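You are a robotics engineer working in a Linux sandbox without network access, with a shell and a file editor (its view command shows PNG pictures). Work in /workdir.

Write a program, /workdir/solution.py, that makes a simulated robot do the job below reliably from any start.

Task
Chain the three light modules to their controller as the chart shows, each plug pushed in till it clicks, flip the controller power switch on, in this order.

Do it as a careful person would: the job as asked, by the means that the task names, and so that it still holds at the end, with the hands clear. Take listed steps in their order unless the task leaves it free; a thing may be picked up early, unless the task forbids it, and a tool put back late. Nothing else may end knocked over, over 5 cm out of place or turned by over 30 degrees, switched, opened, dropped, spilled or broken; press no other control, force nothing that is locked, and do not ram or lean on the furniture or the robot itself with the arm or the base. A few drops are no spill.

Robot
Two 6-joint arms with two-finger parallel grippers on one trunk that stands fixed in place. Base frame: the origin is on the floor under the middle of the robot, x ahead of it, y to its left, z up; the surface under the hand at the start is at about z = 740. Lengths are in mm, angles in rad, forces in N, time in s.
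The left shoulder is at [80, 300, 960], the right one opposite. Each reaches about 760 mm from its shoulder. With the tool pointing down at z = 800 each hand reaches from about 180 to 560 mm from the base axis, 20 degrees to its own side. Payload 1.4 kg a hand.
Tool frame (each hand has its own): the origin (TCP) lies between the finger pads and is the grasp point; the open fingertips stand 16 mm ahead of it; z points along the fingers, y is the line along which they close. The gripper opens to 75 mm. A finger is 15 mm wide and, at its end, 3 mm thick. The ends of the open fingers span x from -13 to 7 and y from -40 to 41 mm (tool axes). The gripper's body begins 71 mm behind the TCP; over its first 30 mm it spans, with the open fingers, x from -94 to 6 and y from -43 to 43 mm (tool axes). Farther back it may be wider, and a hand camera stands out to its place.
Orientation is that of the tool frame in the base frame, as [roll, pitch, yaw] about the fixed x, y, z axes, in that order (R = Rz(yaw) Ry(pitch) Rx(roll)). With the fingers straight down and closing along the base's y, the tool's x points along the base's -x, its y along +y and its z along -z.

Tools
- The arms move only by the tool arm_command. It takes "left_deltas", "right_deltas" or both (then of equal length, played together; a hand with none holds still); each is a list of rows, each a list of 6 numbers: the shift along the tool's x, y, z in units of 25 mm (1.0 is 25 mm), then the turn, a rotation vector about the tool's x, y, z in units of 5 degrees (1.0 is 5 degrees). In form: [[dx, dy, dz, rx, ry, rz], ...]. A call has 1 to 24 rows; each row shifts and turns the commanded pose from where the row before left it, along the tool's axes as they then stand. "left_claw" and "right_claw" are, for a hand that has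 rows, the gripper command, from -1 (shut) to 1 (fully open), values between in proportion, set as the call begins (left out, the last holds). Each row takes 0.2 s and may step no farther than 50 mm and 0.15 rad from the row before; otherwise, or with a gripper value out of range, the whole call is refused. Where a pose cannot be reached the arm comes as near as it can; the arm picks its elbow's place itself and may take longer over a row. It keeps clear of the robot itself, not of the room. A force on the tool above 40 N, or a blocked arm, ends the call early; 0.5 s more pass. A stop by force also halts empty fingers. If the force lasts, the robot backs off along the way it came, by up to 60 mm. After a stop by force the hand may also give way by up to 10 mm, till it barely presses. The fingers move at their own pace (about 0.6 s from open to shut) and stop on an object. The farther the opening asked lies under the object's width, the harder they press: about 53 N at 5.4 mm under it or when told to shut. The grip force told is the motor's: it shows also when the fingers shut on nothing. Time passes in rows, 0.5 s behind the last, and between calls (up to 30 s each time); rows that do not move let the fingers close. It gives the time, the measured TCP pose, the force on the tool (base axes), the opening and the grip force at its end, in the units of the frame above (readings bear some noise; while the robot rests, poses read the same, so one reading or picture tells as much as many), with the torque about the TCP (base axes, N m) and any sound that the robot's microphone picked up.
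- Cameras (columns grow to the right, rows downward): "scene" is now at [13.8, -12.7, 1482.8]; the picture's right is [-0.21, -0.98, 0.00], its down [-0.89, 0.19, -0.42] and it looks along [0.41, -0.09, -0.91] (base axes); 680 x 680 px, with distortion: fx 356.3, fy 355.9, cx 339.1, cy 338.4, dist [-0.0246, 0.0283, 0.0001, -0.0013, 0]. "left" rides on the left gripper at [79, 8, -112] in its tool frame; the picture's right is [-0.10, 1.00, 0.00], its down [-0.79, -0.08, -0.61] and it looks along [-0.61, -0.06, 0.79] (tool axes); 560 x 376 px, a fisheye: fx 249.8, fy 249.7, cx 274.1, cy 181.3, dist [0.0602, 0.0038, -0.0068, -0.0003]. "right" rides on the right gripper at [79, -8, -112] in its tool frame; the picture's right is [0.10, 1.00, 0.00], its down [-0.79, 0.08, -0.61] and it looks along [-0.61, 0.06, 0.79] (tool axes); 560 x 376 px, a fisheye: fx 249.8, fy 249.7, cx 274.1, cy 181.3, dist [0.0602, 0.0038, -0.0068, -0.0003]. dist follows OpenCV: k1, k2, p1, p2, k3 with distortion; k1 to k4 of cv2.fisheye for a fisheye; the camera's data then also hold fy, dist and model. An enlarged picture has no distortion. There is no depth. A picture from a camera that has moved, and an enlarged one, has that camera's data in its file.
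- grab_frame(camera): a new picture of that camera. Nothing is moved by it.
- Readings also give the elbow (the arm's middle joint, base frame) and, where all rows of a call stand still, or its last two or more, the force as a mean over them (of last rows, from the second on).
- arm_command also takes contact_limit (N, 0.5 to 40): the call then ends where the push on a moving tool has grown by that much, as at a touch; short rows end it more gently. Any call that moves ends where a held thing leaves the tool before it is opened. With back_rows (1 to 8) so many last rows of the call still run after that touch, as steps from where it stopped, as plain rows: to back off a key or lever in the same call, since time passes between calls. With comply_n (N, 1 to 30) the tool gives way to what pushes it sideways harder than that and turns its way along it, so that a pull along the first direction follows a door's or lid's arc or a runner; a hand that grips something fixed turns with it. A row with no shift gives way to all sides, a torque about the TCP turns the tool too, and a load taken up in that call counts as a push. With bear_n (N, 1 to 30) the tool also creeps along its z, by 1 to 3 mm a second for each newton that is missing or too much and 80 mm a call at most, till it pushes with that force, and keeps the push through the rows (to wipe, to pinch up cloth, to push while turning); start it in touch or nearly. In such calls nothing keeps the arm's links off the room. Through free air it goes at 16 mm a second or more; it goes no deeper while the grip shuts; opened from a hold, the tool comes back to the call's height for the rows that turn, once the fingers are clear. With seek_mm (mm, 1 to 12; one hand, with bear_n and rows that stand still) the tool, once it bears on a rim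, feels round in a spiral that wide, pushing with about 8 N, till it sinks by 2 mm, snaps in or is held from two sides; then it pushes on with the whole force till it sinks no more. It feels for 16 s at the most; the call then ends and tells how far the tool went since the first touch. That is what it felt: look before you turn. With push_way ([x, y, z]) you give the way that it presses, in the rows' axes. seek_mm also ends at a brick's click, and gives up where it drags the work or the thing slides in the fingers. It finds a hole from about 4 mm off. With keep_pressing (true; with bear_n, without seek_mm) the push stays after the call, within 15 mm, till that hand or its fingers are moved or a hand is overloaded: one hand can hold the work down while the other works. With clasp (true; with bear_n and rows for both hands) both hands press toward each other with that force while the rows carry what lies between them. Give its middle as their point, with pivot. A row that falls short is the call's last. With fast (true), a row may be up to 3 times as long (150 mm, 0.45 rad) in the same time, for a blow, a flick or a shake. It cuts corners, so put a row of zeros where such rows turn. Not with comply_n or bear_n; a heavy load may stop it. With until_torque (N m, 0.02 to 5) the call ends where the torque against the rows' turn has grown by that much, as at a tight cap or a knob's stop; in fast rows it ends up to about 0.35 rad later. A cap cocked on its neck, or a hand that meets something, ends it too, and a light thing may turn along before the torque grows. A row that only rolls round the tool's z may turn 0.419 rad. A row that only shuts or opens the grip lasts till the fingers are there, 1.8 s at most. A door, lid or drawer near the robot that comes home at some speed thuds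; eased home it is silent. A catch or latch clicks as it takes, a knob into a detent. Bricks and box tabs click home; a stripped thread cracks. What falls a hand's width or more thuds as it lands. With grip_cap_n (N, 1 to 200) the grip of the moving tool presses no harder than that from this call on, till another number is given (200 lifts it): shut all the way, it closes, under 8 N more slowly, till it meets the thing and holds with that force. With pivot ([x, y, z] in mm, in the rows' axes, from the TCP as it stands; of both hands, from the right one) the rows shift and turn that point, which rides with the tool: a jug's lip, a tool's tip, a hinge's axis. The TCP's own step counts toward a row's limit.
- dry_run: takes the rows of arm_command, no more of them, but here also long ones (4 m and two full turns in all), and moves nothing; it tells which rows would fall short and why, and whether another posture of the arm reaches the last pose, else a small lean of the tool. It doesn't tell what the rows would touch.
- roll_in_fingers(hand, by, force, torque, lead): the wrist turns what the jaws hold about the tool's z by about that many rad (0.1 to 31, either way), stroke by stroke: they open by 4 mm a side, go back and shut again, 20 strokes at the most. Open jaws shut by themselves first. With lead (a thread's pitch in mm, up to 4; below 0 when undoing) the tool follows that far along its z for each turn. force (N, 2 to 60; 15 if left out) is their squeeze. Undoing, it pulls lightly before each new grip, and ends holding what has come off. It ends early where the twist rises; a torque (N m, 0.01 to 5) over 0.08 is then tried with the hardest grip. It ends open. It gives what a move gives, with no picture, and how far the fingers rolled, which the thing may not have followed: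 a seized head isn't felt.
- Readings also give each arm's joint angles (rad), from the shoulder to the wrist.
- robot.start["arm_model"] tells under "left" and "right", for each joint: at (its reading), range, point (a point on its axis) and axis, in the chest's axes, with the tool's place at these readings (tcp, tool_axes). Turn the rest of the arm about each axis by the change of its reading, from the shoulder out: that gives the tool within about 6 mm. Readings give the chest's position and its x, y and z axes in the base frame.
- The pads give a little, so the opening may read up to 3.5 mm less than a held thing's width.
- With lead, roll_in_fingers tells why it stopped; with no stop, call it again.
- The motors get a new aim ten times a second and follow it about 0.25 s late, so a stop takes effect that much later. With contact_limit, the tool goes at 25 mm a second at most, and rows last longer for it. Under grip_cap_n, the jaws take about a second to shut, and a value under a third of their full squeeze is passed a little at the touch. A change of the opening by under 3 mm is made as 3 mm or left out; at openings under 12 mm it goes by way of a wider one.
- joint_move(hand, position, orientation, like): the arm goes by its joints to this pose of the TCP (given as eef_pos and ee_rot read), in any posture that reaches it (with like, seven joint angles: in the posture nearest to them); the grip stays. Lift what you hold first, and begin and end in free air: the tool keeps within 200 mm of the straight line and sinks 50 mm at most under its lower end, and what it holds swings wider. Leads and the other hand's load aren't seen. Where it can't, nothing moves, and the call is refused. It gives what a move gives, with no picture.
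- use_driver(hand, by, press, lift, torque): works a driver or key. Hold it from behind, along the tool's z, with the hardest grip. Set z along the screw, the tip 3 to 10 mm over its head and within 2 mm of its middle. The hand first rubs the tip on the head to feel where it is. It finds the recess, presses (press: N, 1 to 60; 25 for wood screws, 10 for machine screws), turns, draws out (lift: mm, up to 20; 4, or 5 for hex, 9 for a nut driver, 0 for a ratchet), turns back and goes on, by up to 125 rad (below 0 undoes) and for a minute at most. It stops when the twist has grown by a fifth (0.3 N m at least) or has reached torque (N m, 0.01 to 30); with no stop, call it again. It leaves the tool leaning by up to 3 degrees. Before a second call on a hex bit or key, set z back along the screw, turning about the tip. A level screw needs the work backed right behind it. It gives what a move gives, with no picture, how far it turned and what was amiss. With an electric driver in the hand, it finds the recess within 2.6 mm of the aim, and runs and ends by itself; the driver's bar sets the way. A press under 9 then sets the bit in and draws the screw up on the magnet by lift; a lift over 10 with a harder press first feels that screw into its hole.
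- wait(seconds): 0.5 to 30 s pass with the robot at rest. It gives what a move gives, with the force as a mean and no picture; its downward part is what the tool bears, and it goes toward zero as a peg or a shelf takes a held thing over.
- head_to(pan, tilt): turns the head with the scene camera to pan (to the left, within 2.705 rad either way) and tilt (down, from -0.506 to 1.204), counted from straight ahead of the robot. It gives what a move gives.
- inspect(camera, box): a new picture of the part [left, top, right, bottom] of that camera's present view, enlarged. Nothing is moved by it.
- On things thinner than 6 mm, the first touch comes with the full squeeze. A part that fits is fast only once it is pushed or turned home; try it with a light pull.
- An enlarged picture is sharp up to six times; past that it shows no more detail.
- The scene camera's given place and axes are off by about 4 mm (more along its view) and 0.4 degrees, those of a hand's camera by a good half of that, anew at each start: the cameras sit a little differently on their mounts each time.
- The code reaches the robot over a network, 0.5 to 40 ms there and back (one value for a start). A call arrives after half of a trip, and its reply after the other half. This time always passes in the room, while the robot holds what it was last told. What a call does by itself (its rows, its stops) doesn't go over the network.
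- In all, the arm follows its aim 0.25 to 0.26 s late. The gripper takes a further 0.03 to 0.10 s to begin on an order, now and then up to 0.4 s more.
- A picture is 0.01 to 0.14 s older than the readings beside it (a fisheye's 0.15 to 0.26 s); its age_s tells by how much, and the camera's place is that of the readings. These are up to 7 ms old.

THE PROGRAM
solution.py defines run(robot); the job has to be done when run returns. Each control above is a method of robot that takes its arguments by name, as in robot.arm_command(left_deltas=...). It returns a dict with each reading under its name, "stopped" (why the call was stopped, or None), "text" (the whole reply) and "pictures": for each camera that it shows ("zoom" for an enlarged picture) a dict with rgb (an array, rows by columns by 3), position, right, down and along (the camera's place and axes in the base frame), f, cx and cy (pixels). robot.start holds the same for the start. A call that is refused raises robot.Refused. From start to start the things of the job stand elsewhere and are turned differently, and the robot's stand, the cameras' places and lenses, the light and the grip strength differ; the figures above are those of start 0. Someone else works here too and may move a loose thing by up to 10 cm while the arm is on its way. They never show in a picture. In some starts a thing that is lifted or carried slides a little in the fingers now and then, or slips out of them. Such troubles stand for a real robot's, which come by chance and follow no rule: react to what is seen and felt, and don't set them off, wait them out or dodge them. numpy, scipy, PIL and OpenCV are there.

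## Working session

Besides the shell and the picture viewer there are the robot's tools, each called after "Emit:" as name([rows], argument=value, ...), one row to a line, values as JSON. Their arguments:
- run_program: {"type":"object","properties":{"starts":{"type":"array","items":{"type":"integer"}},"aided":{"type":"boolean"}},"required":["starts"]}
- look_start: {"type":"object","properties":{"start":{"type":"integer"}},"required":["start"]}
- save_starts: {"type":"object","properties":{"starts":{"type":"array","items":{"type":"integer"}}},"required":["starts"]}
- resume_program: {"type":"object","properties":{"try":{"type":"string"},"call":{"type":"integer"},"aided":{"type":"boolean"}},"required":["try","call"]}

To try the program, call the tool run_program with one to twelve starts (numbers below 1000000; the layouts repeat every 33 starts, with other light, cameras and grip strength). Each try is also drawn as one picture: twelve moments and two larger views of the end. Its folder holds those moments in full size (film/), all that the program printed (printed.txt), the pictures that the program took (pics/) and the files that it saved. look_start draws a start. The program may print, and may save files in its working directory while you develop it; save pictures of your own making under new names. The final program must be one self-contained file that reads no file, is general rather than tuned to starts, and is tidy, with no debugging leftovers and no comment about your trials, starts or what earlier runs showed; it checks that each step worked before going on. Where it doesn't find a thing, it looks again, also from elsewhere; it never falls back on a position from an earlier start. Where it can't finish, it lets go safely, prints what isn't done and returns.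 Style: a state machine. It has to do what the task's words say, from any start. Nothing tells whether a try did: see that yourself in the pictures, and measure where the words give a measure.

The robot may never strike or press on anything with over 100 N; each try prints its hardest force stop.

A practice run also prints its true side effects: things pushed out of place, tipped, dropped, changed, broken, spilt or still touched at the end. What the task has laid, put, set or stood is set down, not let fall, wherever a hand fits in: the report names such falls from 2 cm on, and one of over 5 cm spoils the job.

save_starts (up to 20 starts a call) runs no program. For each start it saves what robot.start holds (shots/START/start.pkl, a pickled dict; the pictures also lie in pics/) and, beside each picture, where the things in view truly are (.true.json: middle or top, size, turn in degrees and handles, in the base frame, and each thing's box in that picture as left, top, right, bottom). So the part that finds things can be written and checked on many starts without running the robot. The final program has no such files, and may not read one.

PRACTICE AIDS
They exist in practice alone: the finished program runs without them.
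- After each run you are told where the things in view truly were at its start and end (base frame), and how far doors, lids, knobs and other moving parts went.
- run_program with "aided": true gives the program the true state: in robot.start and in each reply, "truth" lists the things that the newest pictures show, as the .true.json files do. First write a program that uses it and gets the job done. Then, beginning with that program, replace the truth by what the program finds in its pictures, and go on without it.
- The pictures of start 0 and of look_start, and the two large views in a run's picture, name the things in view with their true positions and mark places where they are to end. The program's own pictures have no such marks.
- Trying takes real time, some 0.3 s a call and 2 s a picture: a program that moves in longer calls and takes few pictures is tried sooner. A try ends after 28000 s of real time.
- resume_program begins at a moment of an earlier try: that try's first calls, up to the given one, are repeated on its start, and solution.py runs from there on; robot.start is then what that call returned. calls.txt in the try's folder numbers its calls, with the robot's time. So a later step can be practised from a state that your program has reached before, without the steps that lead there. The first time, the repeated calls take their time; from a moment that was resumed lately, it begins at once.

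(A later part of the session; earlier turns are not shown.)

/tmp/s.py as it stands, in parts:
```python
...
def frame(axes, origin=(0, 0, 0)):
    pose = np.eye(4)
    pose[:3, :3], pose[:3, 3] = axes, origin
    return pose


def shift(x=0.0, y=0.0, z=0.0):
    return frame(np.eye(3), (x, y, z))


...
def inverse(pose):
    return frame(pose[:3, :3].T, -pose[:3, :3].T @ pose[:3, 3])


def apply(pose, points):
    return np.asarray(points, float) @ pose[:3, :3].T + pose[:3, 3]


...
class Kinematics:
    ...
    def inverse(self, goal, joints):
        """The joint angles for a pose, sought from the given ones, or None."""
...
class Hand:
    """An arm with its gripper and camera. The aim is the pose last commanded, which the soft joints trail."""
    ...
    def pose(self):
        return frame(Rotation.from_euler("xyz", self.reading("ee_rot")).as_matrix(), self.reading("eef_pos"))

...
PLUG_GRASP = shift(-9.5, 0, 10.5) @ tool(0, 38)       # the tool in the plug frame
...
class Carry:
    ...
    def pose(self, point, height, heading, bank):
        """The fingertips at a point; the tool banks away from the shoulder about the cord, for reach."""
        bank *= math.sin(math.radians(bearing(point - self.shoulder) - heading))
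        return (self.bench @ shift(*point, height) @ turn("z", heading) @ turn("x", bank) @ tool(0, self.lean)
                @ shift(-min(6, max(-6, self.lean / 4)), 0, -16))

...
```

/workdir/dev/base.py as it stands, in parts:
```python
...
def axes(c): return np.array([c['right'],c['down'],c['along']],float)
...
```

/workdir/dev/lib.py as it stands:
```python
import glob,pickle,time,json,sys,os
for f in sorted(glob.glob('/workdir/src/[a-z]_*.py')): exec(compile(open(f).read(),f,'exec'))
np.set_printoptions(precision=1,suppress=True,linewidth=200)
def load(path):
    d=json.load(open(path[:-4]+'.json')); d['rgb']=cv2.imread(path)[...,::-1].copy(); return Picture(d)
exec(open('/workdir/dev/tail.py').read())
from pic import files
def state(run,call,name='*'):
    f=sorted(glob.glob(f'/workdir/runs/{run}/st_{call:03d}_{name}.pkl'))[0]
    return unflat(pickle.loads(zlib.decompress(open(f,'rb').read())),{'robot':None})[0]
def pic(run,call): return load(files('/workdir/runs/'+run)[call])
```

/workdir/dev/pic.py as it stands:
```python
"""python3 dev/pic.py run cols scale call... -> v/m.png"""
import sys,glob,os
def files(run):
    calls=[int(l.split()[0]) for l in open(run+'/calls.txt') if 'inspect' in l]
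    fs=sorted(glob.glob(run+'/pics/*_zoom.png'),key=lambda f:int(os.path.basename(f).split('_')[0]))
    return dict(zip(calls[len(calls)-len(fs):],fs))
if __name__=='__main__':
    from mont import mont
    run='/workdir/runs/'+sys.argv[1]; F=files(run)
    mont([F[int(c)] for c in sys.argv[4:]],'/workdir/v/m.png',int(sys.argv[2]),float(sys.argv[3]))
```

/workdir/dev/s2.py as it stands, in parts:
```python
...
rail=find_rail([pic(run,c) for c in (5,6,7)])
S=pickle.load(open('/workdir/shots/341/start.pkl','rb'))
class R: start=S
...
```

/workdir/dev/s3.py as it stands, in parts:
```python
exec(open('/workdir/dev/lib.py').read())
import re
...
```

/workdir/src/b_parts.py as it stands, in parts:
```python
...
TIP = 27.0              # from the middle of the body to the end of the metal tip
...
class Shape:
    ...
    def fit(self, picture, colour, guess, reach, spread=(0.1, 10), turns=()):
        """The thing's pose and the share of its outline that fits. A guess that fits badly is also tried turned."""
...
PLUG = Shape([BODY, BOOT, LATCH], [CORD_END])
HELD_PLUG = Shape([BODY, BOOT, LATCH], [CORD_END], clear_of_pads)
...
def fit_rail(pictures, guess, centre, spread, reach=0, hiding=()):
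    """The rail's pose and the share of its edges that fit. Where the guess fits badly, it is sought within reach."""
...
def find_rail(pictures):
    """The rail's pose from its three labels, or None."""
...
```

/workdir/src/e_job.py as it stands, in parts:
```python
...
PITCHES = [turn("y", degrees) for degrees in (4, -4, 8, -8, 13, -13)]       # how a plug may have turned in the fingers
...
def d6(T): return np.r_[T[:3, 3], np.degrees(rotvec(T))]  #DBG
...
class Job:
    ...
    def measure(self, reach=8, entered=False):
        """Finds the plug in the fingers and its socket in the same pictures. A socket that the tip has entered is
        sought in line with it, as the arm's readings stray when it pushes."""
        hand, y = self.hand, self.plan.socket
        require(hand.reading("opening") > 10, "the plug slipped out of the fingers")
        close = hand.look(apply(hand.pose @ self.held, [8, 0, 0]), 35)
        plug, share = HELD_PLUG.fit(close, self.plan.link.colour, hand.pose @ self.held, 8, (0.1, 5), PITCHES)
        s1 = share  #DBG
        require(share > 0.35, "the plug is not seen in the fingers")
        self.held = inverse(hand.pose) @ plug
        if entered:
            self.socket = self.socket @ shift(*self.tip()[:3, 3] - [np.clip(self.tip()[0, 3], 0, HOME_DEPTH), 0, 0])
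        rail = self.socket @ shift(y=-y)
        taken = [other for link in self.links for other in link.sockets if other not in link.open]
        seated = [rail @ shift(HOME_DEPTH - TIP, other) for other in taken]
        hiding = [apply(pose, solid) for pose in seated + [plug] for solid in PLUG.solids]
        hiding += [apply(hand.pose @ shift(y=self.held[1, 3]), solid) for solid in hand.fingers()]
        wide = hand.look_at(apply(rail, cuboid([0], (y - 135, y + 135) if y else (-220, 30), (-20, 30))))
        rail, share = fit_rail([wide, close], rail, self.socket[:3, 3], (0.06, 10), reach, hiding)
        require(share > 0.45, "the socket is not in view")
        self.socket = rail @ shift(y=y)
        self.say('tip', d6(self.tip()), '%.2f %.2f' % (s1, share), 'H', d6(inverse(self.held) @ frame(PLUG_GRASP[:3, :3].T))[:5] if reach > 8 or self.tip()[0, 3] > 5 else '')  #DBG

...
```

```bash
cd /workdir && for d in runs/059_*; do echo $d; grep -v '^ *$' $d/printed.txt | sed 's/| #/#/; s/op0.0//' | cut -c1-130; done
```

```text
runs/059_start238
   press 2 lean 20 aim [-12.    0.    2.5] #15   
   spot [-11.2  -1.2   2.5] 0.81 model [-10.7  -0.9   2.6] #16   
   press 2 lean 20 aim [-12.7   0.9   2.5] #24   
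   spot [-12.1   0.3   2.5] 0.81 model [-10.5   0.4   2.2] #25   
   press 2 lean 20 aim [-12.6   0.7   2.5] #33   
   spot [-12.7   2.2   2.5] 0.82 model [-11.4   2.2   2.4] #34   
   rocker 20 [ 4.  -1.4 10.5  1.2 -2.4 -0.8] 0.89 #40   
   press 10 lean 20 aim [-12.1  -1.    2.5] #42   heard: click
runs/059_start247
runs/059_start249
   press 2 lean 20 aim [-12.    0.    2.5] #15   
   spot [-11.2   2.6   2.5] 0.84 model [-12.8  -0.7   3.9] #16   
   press 2 lean 20 aim [-12.6  -2.1   2.5] #24   
   spot [-10.2   1.2   2.5] 0.84 model [-11.9  -2.7   3.9] #25   
   press 2 lean 20 aim [-14.1  -3.    2.5] #33   
   spot [-12.2   0.8   2.5] 0.83 model [-13.6  -2.6   3.9] #34   
   press 10 lean 20 aim [-14.   -3.7   2.5] #42   heard: click
runs/059_start251
runs/059_start273
   press 2 lean 20 aim [-12.    0.    2.5] #15   
   spot [-12.7  -2.8   2.5] 0.79 model [-12.4   0.2   3.3] #16   
   press 2 lean 20 aim [-11.5   2.3   2.5] #24   
   spot [-12.2  -0.1   2.5] 0.82 model [-11.5   3.1   3.7] #25   
runs/059_start281
   press 2 lean 20 aim [-12.    0.    2.5] #15   
   spot [-10.1   1.6   2.5] 0.84 model [-12.6   0.2   3.2] #16   
   press 2 lean 20 aim [-13.5  -1.3   2.5] #24   
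   spot [-7.6  0.9  2.5] 0.85 model [-12.   -0.5   3.8] #25   
   press 2 lean 20 aim [-17.   -2.    2.5] #33   
   spot [-13.2  -0.2   2.5] 0.82 model [-16.5  -1.3   3.1] #34   
   press 10 lean 20 aim [-16.   -1.8   2.5] #42   heard: click
runs/059_start285
   press 2 lean 36 aim [-12.    0.    2.5] #15   
   spot [-4.2 -0.4  2.5] 0.88 model [-9.   0.4  5.3] #16   
   press 2 lean 36 aim [-18.    0.3   2.5] #24   
   spot [-11.2  -0.8   2.5] 0.84 model [-17.6  -0.6   5.8] #25   
runs/059_start295
   press 2 lean 36 aim [-12.    0.    2.5] #15   
   spot [-12.1  -1.4   2.5] 0.83 model [-11.7   1.5   5.8] #16   
   rocker 36 [-1.1  3.  -6.6  2.8  0.9 -1.6] 0.86 #22   
runs/059_start347
   press 2 lean 20 aim [-12.    0.    2.5] #15   
   spot [-6.8  2.8  2.5] 0.85 model [-10.7   0.7   6.3] #16   
   press 2 lean 20 aim [-16.2  -2.2   2.5] #24   
   spot [-8.2  0.   2.5] 0.83 model [-14.   -1.7   5.9] #25   
   rocker 20 [ 1.7 -0.5 -1.2  2.4 -1.5 -1.1] 0.89 #31   
   press 2 lean 20 aim [-19.2  -2.2   2.5] #33   
   spot [-10.7  -1.1   2.5] 0.83 model [-16.6  -2.9   6.3] #34   
   rocker 20 [ 1.7  1.6 -1.   2.4 -1.4 -1. ] 0.85 #40   
runs/059_start374
   press 2 lean 20 aim [-12.    0.    2.5] #15   
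   spot [ 0.3 -4.2  2.5] 0.88 model [-10.2  -0.8   4.9] #16   
   rocker 20 [11.4 -6.7 -5.8 -1.8 -0.9  4.9] 0.9 #22   
   press 2 lean 20 aim [-18.    3.4   2.5] #24   
   spot [-8.8 -1.   2.5] 0.83 model [-19.1   2.    5. ] #25   
   press 2 lean 20 aim [-20.6   4.2   2.5] #33   
   spot [-10.7   1.7   2.5] 0.84 model [-20.2   4.8   4.9] #34   
   press 10 lean 20 aim [-21.7   2.9   2.5] #42   heard: click
```

```bash
cd /workdir; for r in 374 384 376; do echo $r; grep head_to runs/057_start$r/calls.txt | tr '\n' ' '; python3 - <<EOF
L=[l.split()[-1] for l in open('/workdir/runs/057_start$r/calls.txt')]
s=''.join({'inspect':'i','arm_command':'a','head_to':'H'}.get(x,'g') for x in L)
print()
for i in range(0,len(s),100): print(i+1,' '.join(s[j:j+10] for j in range(i,min(i+100,len(s)),10)))
EOF
done
```

```text
374
3 7.5 s head_to 186 237.8 s head_to 474 598.1 s head_to 
1 aaHgiiiiii iaaaiaaaaa iaaaiaaaaa iiiaaiaaaa aiaaiaaaaa iiiaaiaiaa aaaiaiaiai aaaiiaiiai iaiiaiiaii aaaaaiiiaa
101 iaiaiaiaaa iiaiiaiiai iaiiaiiaii aiiaiiaiia iiaiiaiiai iaiiaiiaii aiiaiiaiia iiaiiaiiai iaaaaHgiii iiiaaiaiai
201 aiaaaiiaii aiiaiiaiia iiaaaaiiia aiaaaaaaia aiaaaaaaii iaaiaiaaai aiaiaiaiaa aiiaiiaiia iiaiiaiiaa aaiiiaaiai
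301 aiaaaiiaii aiiaiiaiia iiaaaaiiia aiaaaaaiaa iaaaaaiiia aiaiaaaiai aiaiaiaaai iaiiaiiaii aiiaiiaaaa iiiaaiaiai
401 aiaaaiiaii aiiaiiaiia iiaaaaiiia aiaiaaaiai aiaaaiaiai aaaiaiaiaa aiaiaiaaai aaaHgiiiii iaaiaiaaai aiaiaaaiai
501 aiaaaiaa
384
3 7.5 s head_to 84 162.3 s head_to 295 423.7 s head_to 
1 aaHgiiiiii iaaiaaaaai aaaiaaaaai iiaaiaaaaa iaaiaaaaaa iiiaaaiaaa aaiaaiaaaa aaiiiaaiai aaaHgiiiii iaaiaaaaai
101 aaiaaaaaii iaaiaiaaai aiaiaiaaai iaiiaiiaii aiiaiiaaaa iiiaaiaiai aiaaaiiaii aiiaiiaiia iiaaaaiiia aiaaaaaiaa
201 iaaaaaiiia aiaiaaaiai aiaiaaaiia iiaiiaiiai iaiiaaaaii iaaiaiaiai aiaaaiiaii aiiaiiaiia iiaiiaiiai iaaaHgiiii
301 iiaaiaiaia iaiaiiaiia aaaiiiaaai aaaaaiaaai aaaaaiiiaa aiaiaaaaai aiaiaaaiia iiaiiaiiai iaiiaaaaii iaaaiaiaia
401 aaiiaiiaii aiiaiiaiia aaaaiiiaai aiaaaiaiai aaaiaa
376
3 7.5 s head_to 159 238.5 s head_to 305 486.8 s head_to 343 544.3 s head_to 381 612.8 s head_to 419 669.9 s head_to 
1 aaHgiiiiii iaaaiaaaaa iaaaiaaaaa iiiaaaiaaa aaiaaaiaaa aaaiiiaaia iaaaaaiaia iaiaaaiiai iaiiaiiaii aiiaiiaiia
101 aaaaiiiaai aiaiaaaiia iiaiiaiiai iaiiaiiaaa aiiiaaiaia aaiaiaaaHg iiiiiiaaia aaaaiaaiaa aaaiiiaaia aaaaiaaiaa
201 aaaiiiaaia aaaaiaaaia aaaaiaaiaa aaaiiiaaia aaaaiaaiaa aaaiiiaaia aaaaiaaiaa aaaiiiaaia aaaaiaaiaa aaaiiiaaia
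301 iaaaHgiiii iiaaiaaaaa iaaaiaaaaa aiiiaaiaia aaHgiiiiii aaiaaaaaia aaiaaaaaai iiaaiaiaaa Hgiiiiiiaa iaaaaaiaaa
401 iaaaaaaiii aaiaiaaaHg iiiiiiaaai aaaaaiaaai aaaaaiiiaa iaiaaaiaia iaiaaaiiai iaiiaiiaii aiiaiiaiia aaaiiiaaia
501 iaiaaaiiai iaiiaiiaii aiiaaaaiii aaaiaaaaai aaaiaaaaai iiaaiaiaaa iaiaiaaaii aiiaiiaiia iiaiiaaaai iiaaiaiaia
601 aaiiaiiaii aiiaiiaiia aaaiiiaaia iaaaiaiaia aaiaa
```

```bash
cd /workdir/dev && python3 pic.py 057_start374 7 0.35 105 107 111 114 117 120 123 126 129 132 135 138 141 144 147 150 153 156 159 162 165 168 171 174 177 180 201 205 2>&1 | tail -2
```

```text
          ~^^^^^^^^
KeyError: 201
```

View /workdir/v/m.png

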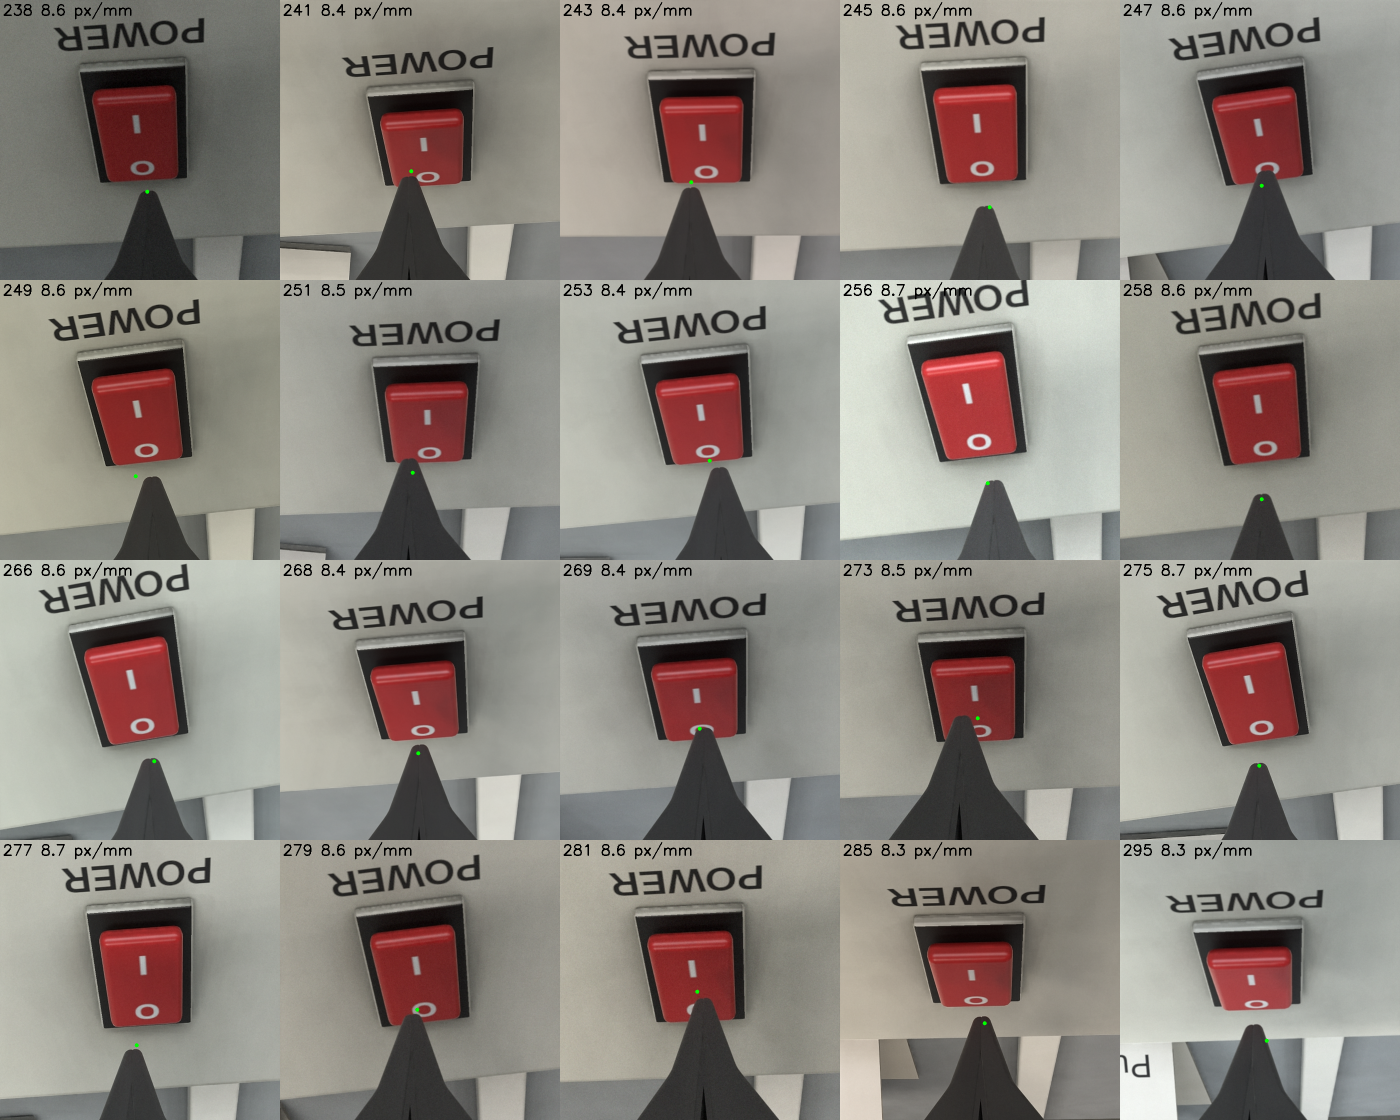

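```bash
cd /workdir/dev && cat > fm.py <<'EOF'
"""python3 fm.py RUN side colour y first last : replays measure() on a final-build run; montage -> v/m.png"""
exec(open('/workdir/dev/lib.py').read())
run,side,colour,y,c0,c1=sys.argv[1:4]+list(map(int,sys.argv[4:7]))
rail=find_rail([pic(run,c) for c in (5,6,7)])
S=pickle.load(open('/workdir/shots/341/start.pkl','rb'))
class R: start=S
h=Hand(R,side)
F=files('/workdir/runs/'+run); T={int(l.split()[0]):float(l.split()[1]) for l in open(f'/workdir/runs/{run}/calls.txt')}
cam=frame(h.camera.axes.T,h.camera.place)
held=inverse(PLUG_GRASP); sock=rail@shift(y=y); ims=[]; first=True
for c in range(c0,c1):
    if c in F and c+1 in F and c-1 not in F:
        close,wide=pic(run,c),pic(run,c+1); pose=frame(close.axes.T,close.place)@inverse(cam)
        plug,s1=HELD_PLUG.fit(close,colour,pose@held,8,(0.1,5),PITCHES); held=inverse(pose)@plug
        hiding=[apply(plug,s) for s in PLUG.solids]
        r,s2=fit_rail([wide,close],sock@shift(y=-y),sock[:3,3],(0.06,10),25 if first else 8,hiding); sock=r@shift(y=y); first=False
        print(c,'dt %.1f'%(T[c-1]-T[c-2]),'tip',d6(inverse(sock)@plug@shift(TIP)),'%.2f %.2f'%(s1,s2),'H',d6(inverse(held)@frame(PLUG_GRASP[:3,:3].T))[:5])
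        im=cv2.resize(close.rgb,None,fx=.5,fy=.5,interpolation=cv2.INTER_AREA); cv2.putText(im,str(c),(5,25),0,.8,(255,255,0),2); ims.append(im)
ims+=[ims[0]*0]*(-len(ims)%5)
cv2.imwrite('/workdir/v/m.png',np.vstack([np.hstack(ims[i:i+5]) for i in range(0,len(ims),5)])[...,::-1])
EOF
python3 fm.py 057_start374 left yellow 0 110 183 | head -30
```

```text
111 dt 2.6 tip [-39.1   3.6   4.6   3.2   1.   -3.9] 0.99 0.81 H [-8.2  1.8 10.7 -0.3 -0.4]
114 dt 2.5 tip [-10.1   1.    4.7  -0.4 -11.5  -0.1] 0.98 0.74 H [-6.3  1.7 14.7  0.1 11.4]
117 dt 1.9 tip [-4.   0.2  3.  -0.9 -0.1 -0.3] 0.99 0.78 H [-6.2  1.7 14.7  0.  11.5]
120 dt 2.0 tip [-4.   0.1 -0.5 -0.2  0.2 -0.2] 0.98 0.80 H [-6.1  1.7 14.6  0.1 11.5]
123 dt 1.4 tip [ 2.4  0.6 -0.3 -0.1  0.5 -0.2] 0.99 0.76 H [-6.2  1.7 14.7  0.1 11.6]
126 dt 3.5 tip [ 3.8  0.2 -0.3 -0.1  0.7 -0.1] 1.00 0.77 H [-6.2  1.7 14.7  0.1 11.6]
129 dt 2.5 tip [-17.3   5.8  -6.4   0.6   5.9  -0.5] 0.99 0.74 H [-6.2  1.7 14.6  0.1 11.5]
132 dt 2.3 tip [ 0.7  4.6 -2.3  1.5 -2.7  0.8] 0.98 0.70 H [-6.2  1.7 14.7  0.1 11.5]
135 dt 2.5 tip [ 1.  -3.1  5.1 -0.8 -1.6 -0.2] 0.99 0.70 H [-6.2  1.7 14.7  0.1 11.7]
138 dt 2.2 tip [ 1.6 -0.8  2.3 -0.3 -0.8  0.5] 0.98 0.77 H [-6.1  1.6 14.6  0.1 11.6]
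141 dt 1.4 tip [ 2.3 -0.5 -0.6 -0.2 -0.6  0.5] 0.98 0.79 H [-6.2  1.7 14.7  0.1 11.7]
144 dt 3.4 tip [ 4.2 -0.1 -0.3  0.3  0.1 -0.2] 0.98 0.78 H [-6.1  1.7 14.7  0.1 11.6]
147 dt 2.3 tip [-6.8  7.3 -2.9  1.   2.8  0.4] 0.82 0.60 H [-6.2  1.7 14.7 -0.1 11.4]
150 dt 2.7 tip [-5.2 -1.5  1.7 -0.1 -0.3  0.1] 0.98 0.75 H [-6.3  1.7 14.8  0.1 11.5]
153 dt 1.6 tip [ 0.9  2.  -2.  -0.1  1.  -0.2] 0.98 0.73 H [-6.2  1.7 14.7  0.  11.6]
156 dt 1.4 tip [ 1.3  1.8  0.6  0.   1.4 -0.3] 0.98 0.72 H [-6.3  1.7 14.8  0.1 11.7]
159 dt 1.2 tip [ 0.9  1.8  0.4  0.3  1.9 -0.2] 0.98 0.74 H [-6.2  1.7 14.7  0.  11.6]
162 dt 1.1 tip [ 0.8  1.7  0.1  0.4  2.3 -0.2] 0.99 0.74 H [-6.3  1.7 14.8  0.1 11.5]
165 dt 2.1 tip [-3.8 -3.1  2.2 -0.1 -0.1 -0.4] 0.98 0.70 H [-6.2  1.6 14.7  0.1 11.5]
168 dt 2.0 tip [-3.4 -0.3 -0.4  0.1  0.2 -0.2] 0.98 0.79 H [-6.2  1.6 14.6  0.1 11.4]
171 dt 1.4 tip [ 2.5  0.4 -0.4 -0.   0.8 -0.1] 0.98 0.76 H [-6.2  1.6 14.7  0.2 11.4]
174 dt 3.4 tip [ 4.2  0.2 -0.5  0.2  0.7 -0.2] 0.98 0.77 H [-6.4  1.7 14.8  0.1 11.5]
177 dt 2.3 tip [-23.    7.1  -7.7   0.9   6.8  -0.6] 0.98 0.73 H [-6.4  1.7 14.8  0.1 11.4]
180 dt 2.7 tip [ 2.6 -0.4  1.5  0.1 -2.1  0.6] 0.93 0.76 H [-6.5  1.7 14.9  0.1 11.6]
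```

View /workdir/v/m.png

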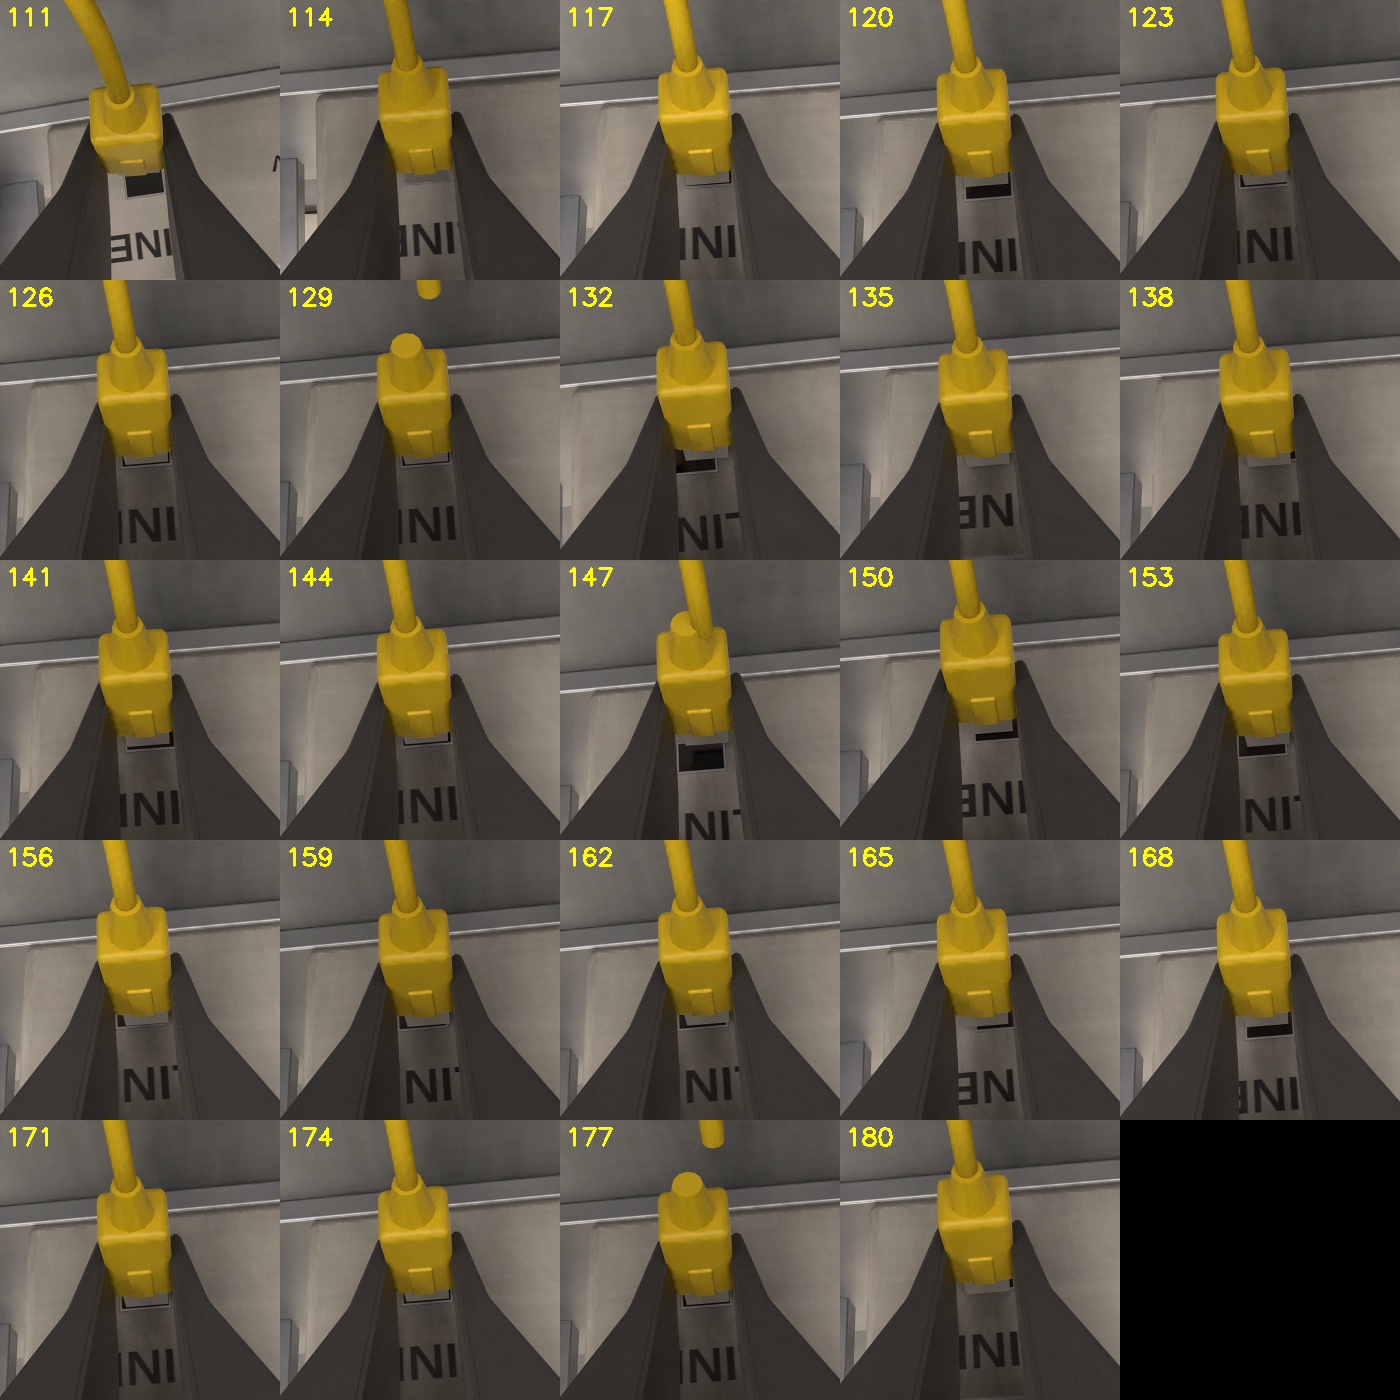

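```bash
cd /workdir && cat > solution.py <<'EOF'
def run(robot):
    print(robot.start["stopped"]); print(robot.start["text"][:1800])
EOF
```

```text
(no output)
```

Emit:
resume_program(try="057_start374", call=128, aided=true)

```text
start 374: the program ran to its end; ended at 187 s after 0 calls; force stops 0; side effects: wj yellow lead a is still touched; picture: runs/060_start374/film.png
truly, at the start (base frame, mm): yellow patch lead middle [370.0, -114.0, 743.0]; yellow plug middle [333.0, -15.0, 747.0], turned -7.0 degrees; yellow plug middle [432.0, -27.0, 747.0], turned -7.0 degrees; blue patch lead middle [437.0, -258.0, 743.0]; blue plug middle [448.0, -364.0, 747.0], turned 158.0 degrees; blue plug middle [355.0, -325.0, 747.0], turned 158.0 degrees; red patch lead middle [381.0, 39.0, 743.0]; red plug middle [323.0, 132.0, 747.0], turned -1.0 degrees; red plug middle [423.0, 131.0, 747.0], turned -1.0 degrees; controller power switch middle [555.0, 170.0, 819.0], turned to -7.0 degrees (shut -7.0, open 7.0)
truly, at the end (base frame, mm): yellow patch lead middle [388.0, 50.0, 764.0]; yellow plug middle [466.0, 116.0, 773.0], turned -90.0 degrees; yellow plug middle [492.0, -5.0, 776.0], turned -90.0 degrees; blue patch lead middle [437.0, -258.0, 743.0]; blue plug middle [448.0, -364.0, 747.0], turned 158.0 degrees; blue plug middle [355.0, -325.0, 747.0], turned 158.0 degrees; red patch lead middle [354.0, -578.0, 743.0]; red plug middle [443.0, -521.0, 747.0], turned -93.0 degrees; red plug middle [451.0, -615.0, 747.0], turned -88.0 degrees; wiring chart middle [795.0, -81.0, 873.0], turned -96.0 degrees
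truly, parts that move: controller power switch turns from -7 (shut) to 7 (open) degrees: -7 at the start, -7 to -7 on the way, -7 at the end
stopped in row 10 (left hand): the arm was blocked (hand on something outside); the commanded pose is now the measured one
clock: 187.2
left_eef_pos: [468.8, 112.1, 787.9]
left_ee_rot: [-3.117, 0.405, -3.047]
left_force: [-3.7, -0.1, 0.4]
left_wrist_torque: [-0.03, -0.05, -0.02]
left_opening: 15.2
left_grip_force: 60.2
left_joint angles: [0.452, 0.689, 0.0, 1.695, 0.394, 1.754, 0.506]
left_elbow: [229.2, 218.0, 1163.9]
right_eef_pos: [184.1, -543.5, 922.7]
right_ee_rot: [-3.131, 0.01, 2.038]
right_force: [0.5, 0.8, 0.3]
right_wrist_torque: [0.0, 0.0, 0.01]
right_opening: 34.0
right_grip_force: 0.1
right_joint angles: [-1.096, 0.187, 0.0, 1.848, 1.098, 1.581, 0.009]
right_elbow: [92.1, -360.9, 1218.9]
left joints allow a turn about the tool's z of: [2.618, -1.571]
chest position: [0.0, 0.1, 960.0]
chest axes: [[1.0, 0.0001, 0.0], [-0.0001, 1.0, -0.0001], [0.0, 0.0001, 1.0]]
head pan, tilt: [0.002, 1.052]
stops so far: 1
stopped in row 10 (left hand): the arm was blocked (hand on something outside); the commanded pose is now the measured one
```

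```bash
cd /workdir && cp final_v3.py solution.py; grep -h "tip" runs/04[0124]_*/printed.txt | grep -c .; grep "blocked\|force on" runs/04[0124]_*/printed.txt | sed 's/runs.//; s/.printed.txt//' | cut -c1-230 | head -60
```

```text
1104
040_start238:   tip [13.2  0.2 -0.1  0.2 -0.4 -0.2] 0.99 0.84 H [-9.9  1.  10.1 -0.3  0.2] | #212 op15.0 stopped in row 11 (right hand): the arm was blocked; th heard: snap
040_start238:   tip [ 9.1 -0.1 -0.  -0.6 -0.2 -0.3] 1.00 0.89 H [-8.9  0.5 11.   0.3  0.4] | #246 op15.0 stopped in row 10 (right hand): the arm was blocked; th 
040_start238:   tip [13.3 -0.2  0.2 -0.  -1.1 -0.3] 0.99 0.87 H [-9.1  0.3 10.6  0.   0.4] | #276 op15.2 stopped in row 10 (right hand): the arm was blocked; th heard: snap
040_start238:   tip [12.9  0.4  0.1 -1.2  0.3 -0.4] 0.95 0.75 H [-8.6  0.5  9.3 -0.1 -0.4] | #379 op15.0 stopped in row 9 (left hand): the force on the tool pas heard: snap
040_start241:   tip [11.3  0.4  0.2 -0.2 -1.2 -0.3] 0.99 0.86 H [-5.3 -1.1 10.4 -0.2 -0.5] | #199 op15.0 stopped in row 10 (right hand): the arm was blocked (ha 
040_start241:   tip [ 7.9  0.2  0.4  0.4 -0.8  0.1] 0.97 0.85 H [-5.3 -1.7 10.5 -0.1 -1. ] | #202 op15.0 stopped in row 10 (right hand): the arm was blocked (ha 
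040_start241:   tip [10.   0.3  0.8  0.6 -0.6  0.6] 0.99 0.82 H [-5.2 -1.6 10.3 -0.2 -1.2] | #205 op15.0 stopped in row 10 (right hand): the arm was blocked (ha 
040_start241:   tip [12.2 -0.   0.  -0.4 -0.6 -0.4] 0.99 0.85 H [-10.1  -1.3   9.7  -0.   -0.1] | #267 op15.0 stopped in row 10 (right hand): the arm was blocked; th heard: snap
040_start243:   tip [ 9.2 -0.2  0.  -0.2  0.5 -0.2] 0.99 0.87 H [-9.5 -0.3  9.5  0.3 -0. ] | #280 op15.2 stopped in row 10 (right hand): the arm was blocked; th 
040_start243:   tip [13.3  0.1  0.7 -0.2 -0.6 -0.1] 0.99 0.83 H [-9.7  0.   9.1  0.1 -0.8] | #283 op15.2 stopped in row 9 (right hand): the arm was blocked; the heard: snap
040_start245:   tip [13.   0.2  0.2 -0.2 -0.9 -0.3] 1.00 0.83 H [-8.  -0.2  8.9 -0.4 -0.5] | #248 op15.1 stopped in row 8 (right hand): the force on the tool pa heard: snap
040_start245:   tip [13.5 -0.2 -0.2 -0.7 -0.5 -0.1] 0.99 0.91 H [-8.6  1.2  9.4  0.1 -0.2] | #348 op14.9 stopped in row 10 (left hand): the arm was blocked; the heard: snap
040_start247:   tip [12.7 -0.1  0.4 -0.2 -0.9 -0.5] 1.00 0.85 H [-9.1  0.4 10.3 -0.  -0.7] | #385 op15.1 stopped in row 10 (right hand): the arm was blocked; th heard: snap
040_start247:   tip [10.2  0.   0.1  0.1 -0.7  0.5] 1.00 0.85 H [-8.7  0.2 10.6 -0.1 -0.3] | #419 op15.1 stopped in row 11 (right hand): the arm was blocked; th 
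040_start247:   tip [12.6 -0.1  0.2  0.7 -0.9  0.4] 0.99 0.84 H [-8.3 -0.1 10.4 -0.  -0.5] | #422 op15.1 stopped in row 10 (right hand): the arm was blocked; th heard: snap
040_start249:   tip [ 5.4  0.2  0.3 -0.2  0.4 -0.3] 1.00 0.83 H [-7.  -2.8 10.8  0.3 -0.3] | #320 op15.2 stopped in row 10 (right hand): the arm was blocked; th 
040_start249:   tip [13.4  0.1  0.2  0.4 -0.5 -0.4] 0.99 0.83 H [-7.4 -2.7 11.1  0.1 -1. ] | #323 op15.2 stopped in row 9 (right hand): the arm was blocked; the heard: snap
040_start251:   tip [13.  -0.2  0.1  1.  -0.5 -0.1] 0.99 0.83 H [-8.7  2.1  9.7  1.   0.4] | #128 op15.2 stopped in row 10 (right hand): the arm was blocked; th heard: snap
040_start251:   tip [12.8 -0.2  0.2 -0.2 -1.1 -0.5] 0.99 0.85 H [-8.4  3.  10.8 -0.1 -0.5] | #191 op15.2 stopped in row 11 (right hand): the arm was blocked; th heard: snap
040_start251:   tip [11.4  0.6  0.1  0.1 -1.2  0.6] 1.00 0.84 H [-10.9   2.8  11.6   0.2   0.2] | #228 op15.2 stopped in row 10 (right hand): the arm was blocked; th 
040_start251:   tip [12.9  0.5  0.3  0.3 -1.4  0.4] 1.00 0.83 H [-10.4   2.4  11.6   0.2  -0. ] | #231 op15.2 stopped in row 10 (right hand): the arm was blocked; th heard: snap
040_start253:   tip [13.3 -0.   0.2  0.9 -0.8 -0.1] 0.99 0.85 H [-11.1   2.6  11.    0.   -0.8] | #128 op15.0 stopped in row 10 (right hand): the arm was blocked; th heard: snap
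040_start253:   tip [11.9  0.3  0.1  0.  -1.2  0. ] 1.00 0.84 H [-7.1  2.8  9.3 -0.5  0.2] | #191 op15.1 stopped in row 10 (right hand): the arm was blocked; th heard: snap
040_start253:   tip [12.9  0.1  0.  -0.1 -1.1  0. ] 1.00 0.86 H [-11.2   2.6  15.6   0.2   8.1] | #225 op15.0 stopped in row 10 (right hand): the arm was blocked; th heard: snap
040_start253:   tip [13.   0.5  0.2 -0.6 -0.  -0.4] 1.00 0.77 H [-9.3 -1.8  9.4  0.1 -0.1] | #291 op15.0 stopped in row 10 (left hand): the arm was blocked; the heard: snap
040_start253:   tip [12.5 -0.1 -0.2 -0.4 -1.3  0.1] 0.99 0.80 H [-10.3  -1.7   8.5   0.2  -0.4] | #329 op15.1 stopped in row 10 (left hand): the arm was blocked; the 
040_start253:   tip [15.1  0.  -0.1 -1.1 -1.  -0.3] 1.00 0.80 H [-10.4  -1.7   8.1  -0.2  -1.5] | #332 op15.1 stopped in row 10 (left hand): the arm was blocked; the heard: snap
040_start256:   tip [14.3 -0.  -0.3 -1.5  0.2  0.1] 1.00 0.88 H [-7.1 -1.3  9.2 -0.1 -0.8] | #149 op15.1 stopped in row 10 (left hand): the arm was blocked; the heard: snap
040_start258:   tip [13.6  0.2  0.  -0.3 -1.1  0.1] 1.00 0.92 H [-8.2  0.1 11.1 -0.  -0.2] | #148 op15.1 stopped in row 8 (left hand): the force on the tool pas heard: snap
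041_start231:   tip [14.  -0.  -0.1 -1.  -0.7  0.2] 1.00 0.93 H [-9.9  0.1  9.3 -0.1 -0.5] | #129 op15.0 stopped in row 10 (left hand): the arm was blocked; the heard: snap
041_start240:   tip [12.4 -0.1  0.3  1.3  0.  -0.1] 0.97 0.81 H [-8.  -0.  11.2  0.1 -0.7] | #183 op15.0 stopped in row 10 (right hand): the arm was blocked; th heard: snap
042_start266:   tip [13.9 -0.1 -0.2 -0.5 -0.4 -0. ] 0.99 0.93 H [-9.8  0.7  9.3  0.1 -0.4] | #158 op15.2 stopped in row 8 (left hand): the force on the tool pas heard: snap
042_start266:   tip [13.2 -0.   0.   0.5 -0.6  0.6] 0.99 0.86 H [-9.2  0.5 11.7  0.3 -0.3] | #225 op15.2 stopped in row 8 (right hand): the force on the tool pa heard: snap
042_start266:   tip [ 8.4  0.1 -0.1  0.6 -0.3  0.1] 0.99 0.84 H [-9.1  0.9 11.5 -0.1 -0.1] | #359 op15.2 stopped in row 11 (right hand): the arm was blocked; th 
042_start266:   tip [13.3 -0.1  0.1  0.1 -0.9 -0. ] 0.99 0.82 H [-9.5  0.3 11.4  0.1 -0.3] | #362 op15.2 stopped in row 9 (right hand): the force on the tool pa heard: snap
042_start268:   tip [13.1  0.5  0.2  0.1 -1.4 -0.2] 0.99 0.85 H [-9.2 -0.6  9.  -0.  -0.3] | #162 op15.0 stopped in row 9 (right hand): the force on the tool pa heard: snap
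042_start269:   tip [12.9  0.2  0.2 -0.7 -0.6 -0.1] 1.00 0.87 H [-9.1 -2.9 10.5  0.1 -0.9] | #311 op14.9 stopped in row 10 (right hand): the arm was blocked; th heard: snap
042_start269:   tip [ 8.2  0.2  0.1 -0.2 -0.1  0.3] 1.00 0.85 H [-7.  -2.9  9.4  0.1 -0.4] | #347 op14.9 stopped in row 10 (right hand): the arm was blocked; th 
042_start269:   tip [12.9  0.6  0.3 -0.1 -0.6  0.3] 0.99 0.80 H [-6.9 -2.9  9.5  0.2 -0.8] | #350 op14.9 stopped in row 9 (right hand): the arm was blocked; the heard: snap
042_start273:   tip [13.2 -0.1  0.   1.7  0.4  0.2] 0.99 0.88 H [-6.9  1.1 10.  -0.1 -0.7] | #113 op14.8 stopped in row 10 (right hand): the arm was blocked; th heard: snap
042_start273:   tip [ 7.6  0.1  0.1 -0.3 -1.2 -0.1] 0.99 0.86 H [-9.7  1.4 10.2 -0.2  0.1] | #210 op14.8 stopped in row 11 (right hand): the arm was blocked; th 
042_start273:   tip [12.9  0.3  0.6  0.3 -1.7  0.2] 0.97 0.82 H [-9.7  1.  10.3 -0.  -0.2] | #213 op14.8 stopped in row 10 (right hand): the arm was blocked; th heard: snap
042_start275:   tip [13.1 -0.1  0.1  0.4 -0.9 -0.1] 0.99 0.86 H [-11.3  -1.5  10.4   0.1   2. ] | #283 op14.9 stopped in row 9 (right hand): the force on the tool pa heard: snap
042_start277:   tip [13.1  0.5  0.2  0.9 -0.1  0.1] 0.99 0.83 H [-10.   -0.6   9.3  -0.1  -0.9] | #251 op15.0 stopped in row 10 (right hand): the arm was blocked; th heard: snap
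042_start277:   tip [12.9  0.9 -6.1  0.5  8.4  1.5] 0.68 0.75 H [-9.4 -0.5 12.6 -0.7 -9.4] | #359 op15.0 stopped in row 10 (right hand): the arm was blocked; th heard: snap
042_start279:   tip [13.3  0.1  0.4  0.2 -0.4  0.1] 0.99 0.83 H [-9.7 -2.8 10.5  0.2 -0.3] | #305 op15.0 stopped in row 10 (right hand): the arm was blocked; th heard: snap
042_start279:   tip [10.2  0.1  0.1  0.4 -1.  -0.3] 0.99 0.86 H [-9.7 -2.8  8.8  0.2  0.2] | #339 op15.1 stopped in row 11 (right hand): the arm was blocked; th 
042_start279:   tip [12.7  0.5  0.3  0.4 -1.3 -0. ] 0.99 0.84 H [-9.2 -2.6  9.1  0.2  0.2] | #342 op15.1 stopped in row 10 (right hand): the arm was blocked; th heard: snap
042_start281:   tip [ 7.4 -0.3  0.4 -0.6 -0.6 -0.7] 0.99 0.83 H [-7.8 -2.4 10.4  0.3 -0.4] | #348 op15.0 stopped in row 10 (right hand): the arm was blocked; th 
042_start281:   tip [13.9  0.   0.8 -0.5 -2.  -0.2] 1.00 0.78 H [-7.6 -2.3 10.4 -0.  -1.7] | #351 op15.0 stopped in row 10 (right hand): the arm was blocked; th heard: snap
042_start285:   tip [12.9  0.9  0.3 -0.4 -1.2  0.1] 1.00 0.80 H [-9.5  1.1  8.9  0.1 -0.2] | #297 op15.0 stopped in row 10 (right hand): the arm was blocked; th heard: snap
042_start295:   tip [11.4 -0.1 -0.1  1.9  0.5  0.1] 0.99 0.87 H [-7.9  4.5  8.8  0.3 -0.5] | #222 op14.9 stopped in row 11 (right hand): the arm was blocked; th 
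042_start295:   tip [13.3 -0.2 -0.   2.1  0.9  0.9] 0.99 0.85 H [-8.   4.4  8.7  0.8 -1.9] | #225 op15.2 stopped in row 10 (right hand): the arm was blocked; th heard: snap
042_start295:   tip [ 7.5  0.   0.1 -0.4 -0.5  1. ] 0.90 0.84 H [-11.3   4.4   8.9   0.4  -0.3] | #261 op15.2 stopped in row 10 (right hand): the arm was blocked; th 
042_start295:   tip [13.4  0.1  1.3  0.7 -0.7  0.7] 0.91 0.83 H [-11.6   4.4   8.8   0.3  -2.1] | #264 op14.9 stopped in row 10 (right hand): the arm was blocked; th heard: snap
042_start295:   tip [13.3  0.2  0.2 -1.6 -0.   0.7] 0.99 0.84 H [-8.9  4.7  9.5 -0.1 -0. ] | #373 op14.9 stopped in row 10 (right hand): the arm was blocked; th heard: snap
044_start327:   tip [ 7.8 -0.2 -0.1 -0.2  0.7 -0.3] 0.97 0.85 H [-10.3  -1.5   9.9   0.1   2.3] | #365 op15.1 stopped in row 10 (right hand): the arm was blocked; th 
044_start327:   tip [13.5  0.5  0.9 -0.5  0.8 -0.2] 1.00 0.79 H [-10.8  -1.3  10.   -0.1  -1. ] | #368 op15.1 stopped in row 9 (right hand): the arm was blocked; the heard: snap
044_start335:   tip [ 4.9 -0.3  0.1  0.8  2.5  0.9] 1.00 0.81 H  | #119 op15.0 stopped in row 10 (right hand): the arm was blocked (ha 
044_start335:   tip [ 3.7 -0.2  0.1  0.9  2.   0.8] 0.99 0.82 H  | #122 op15.0 stopped in row 10 (right hand): the force on the tool p 
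```

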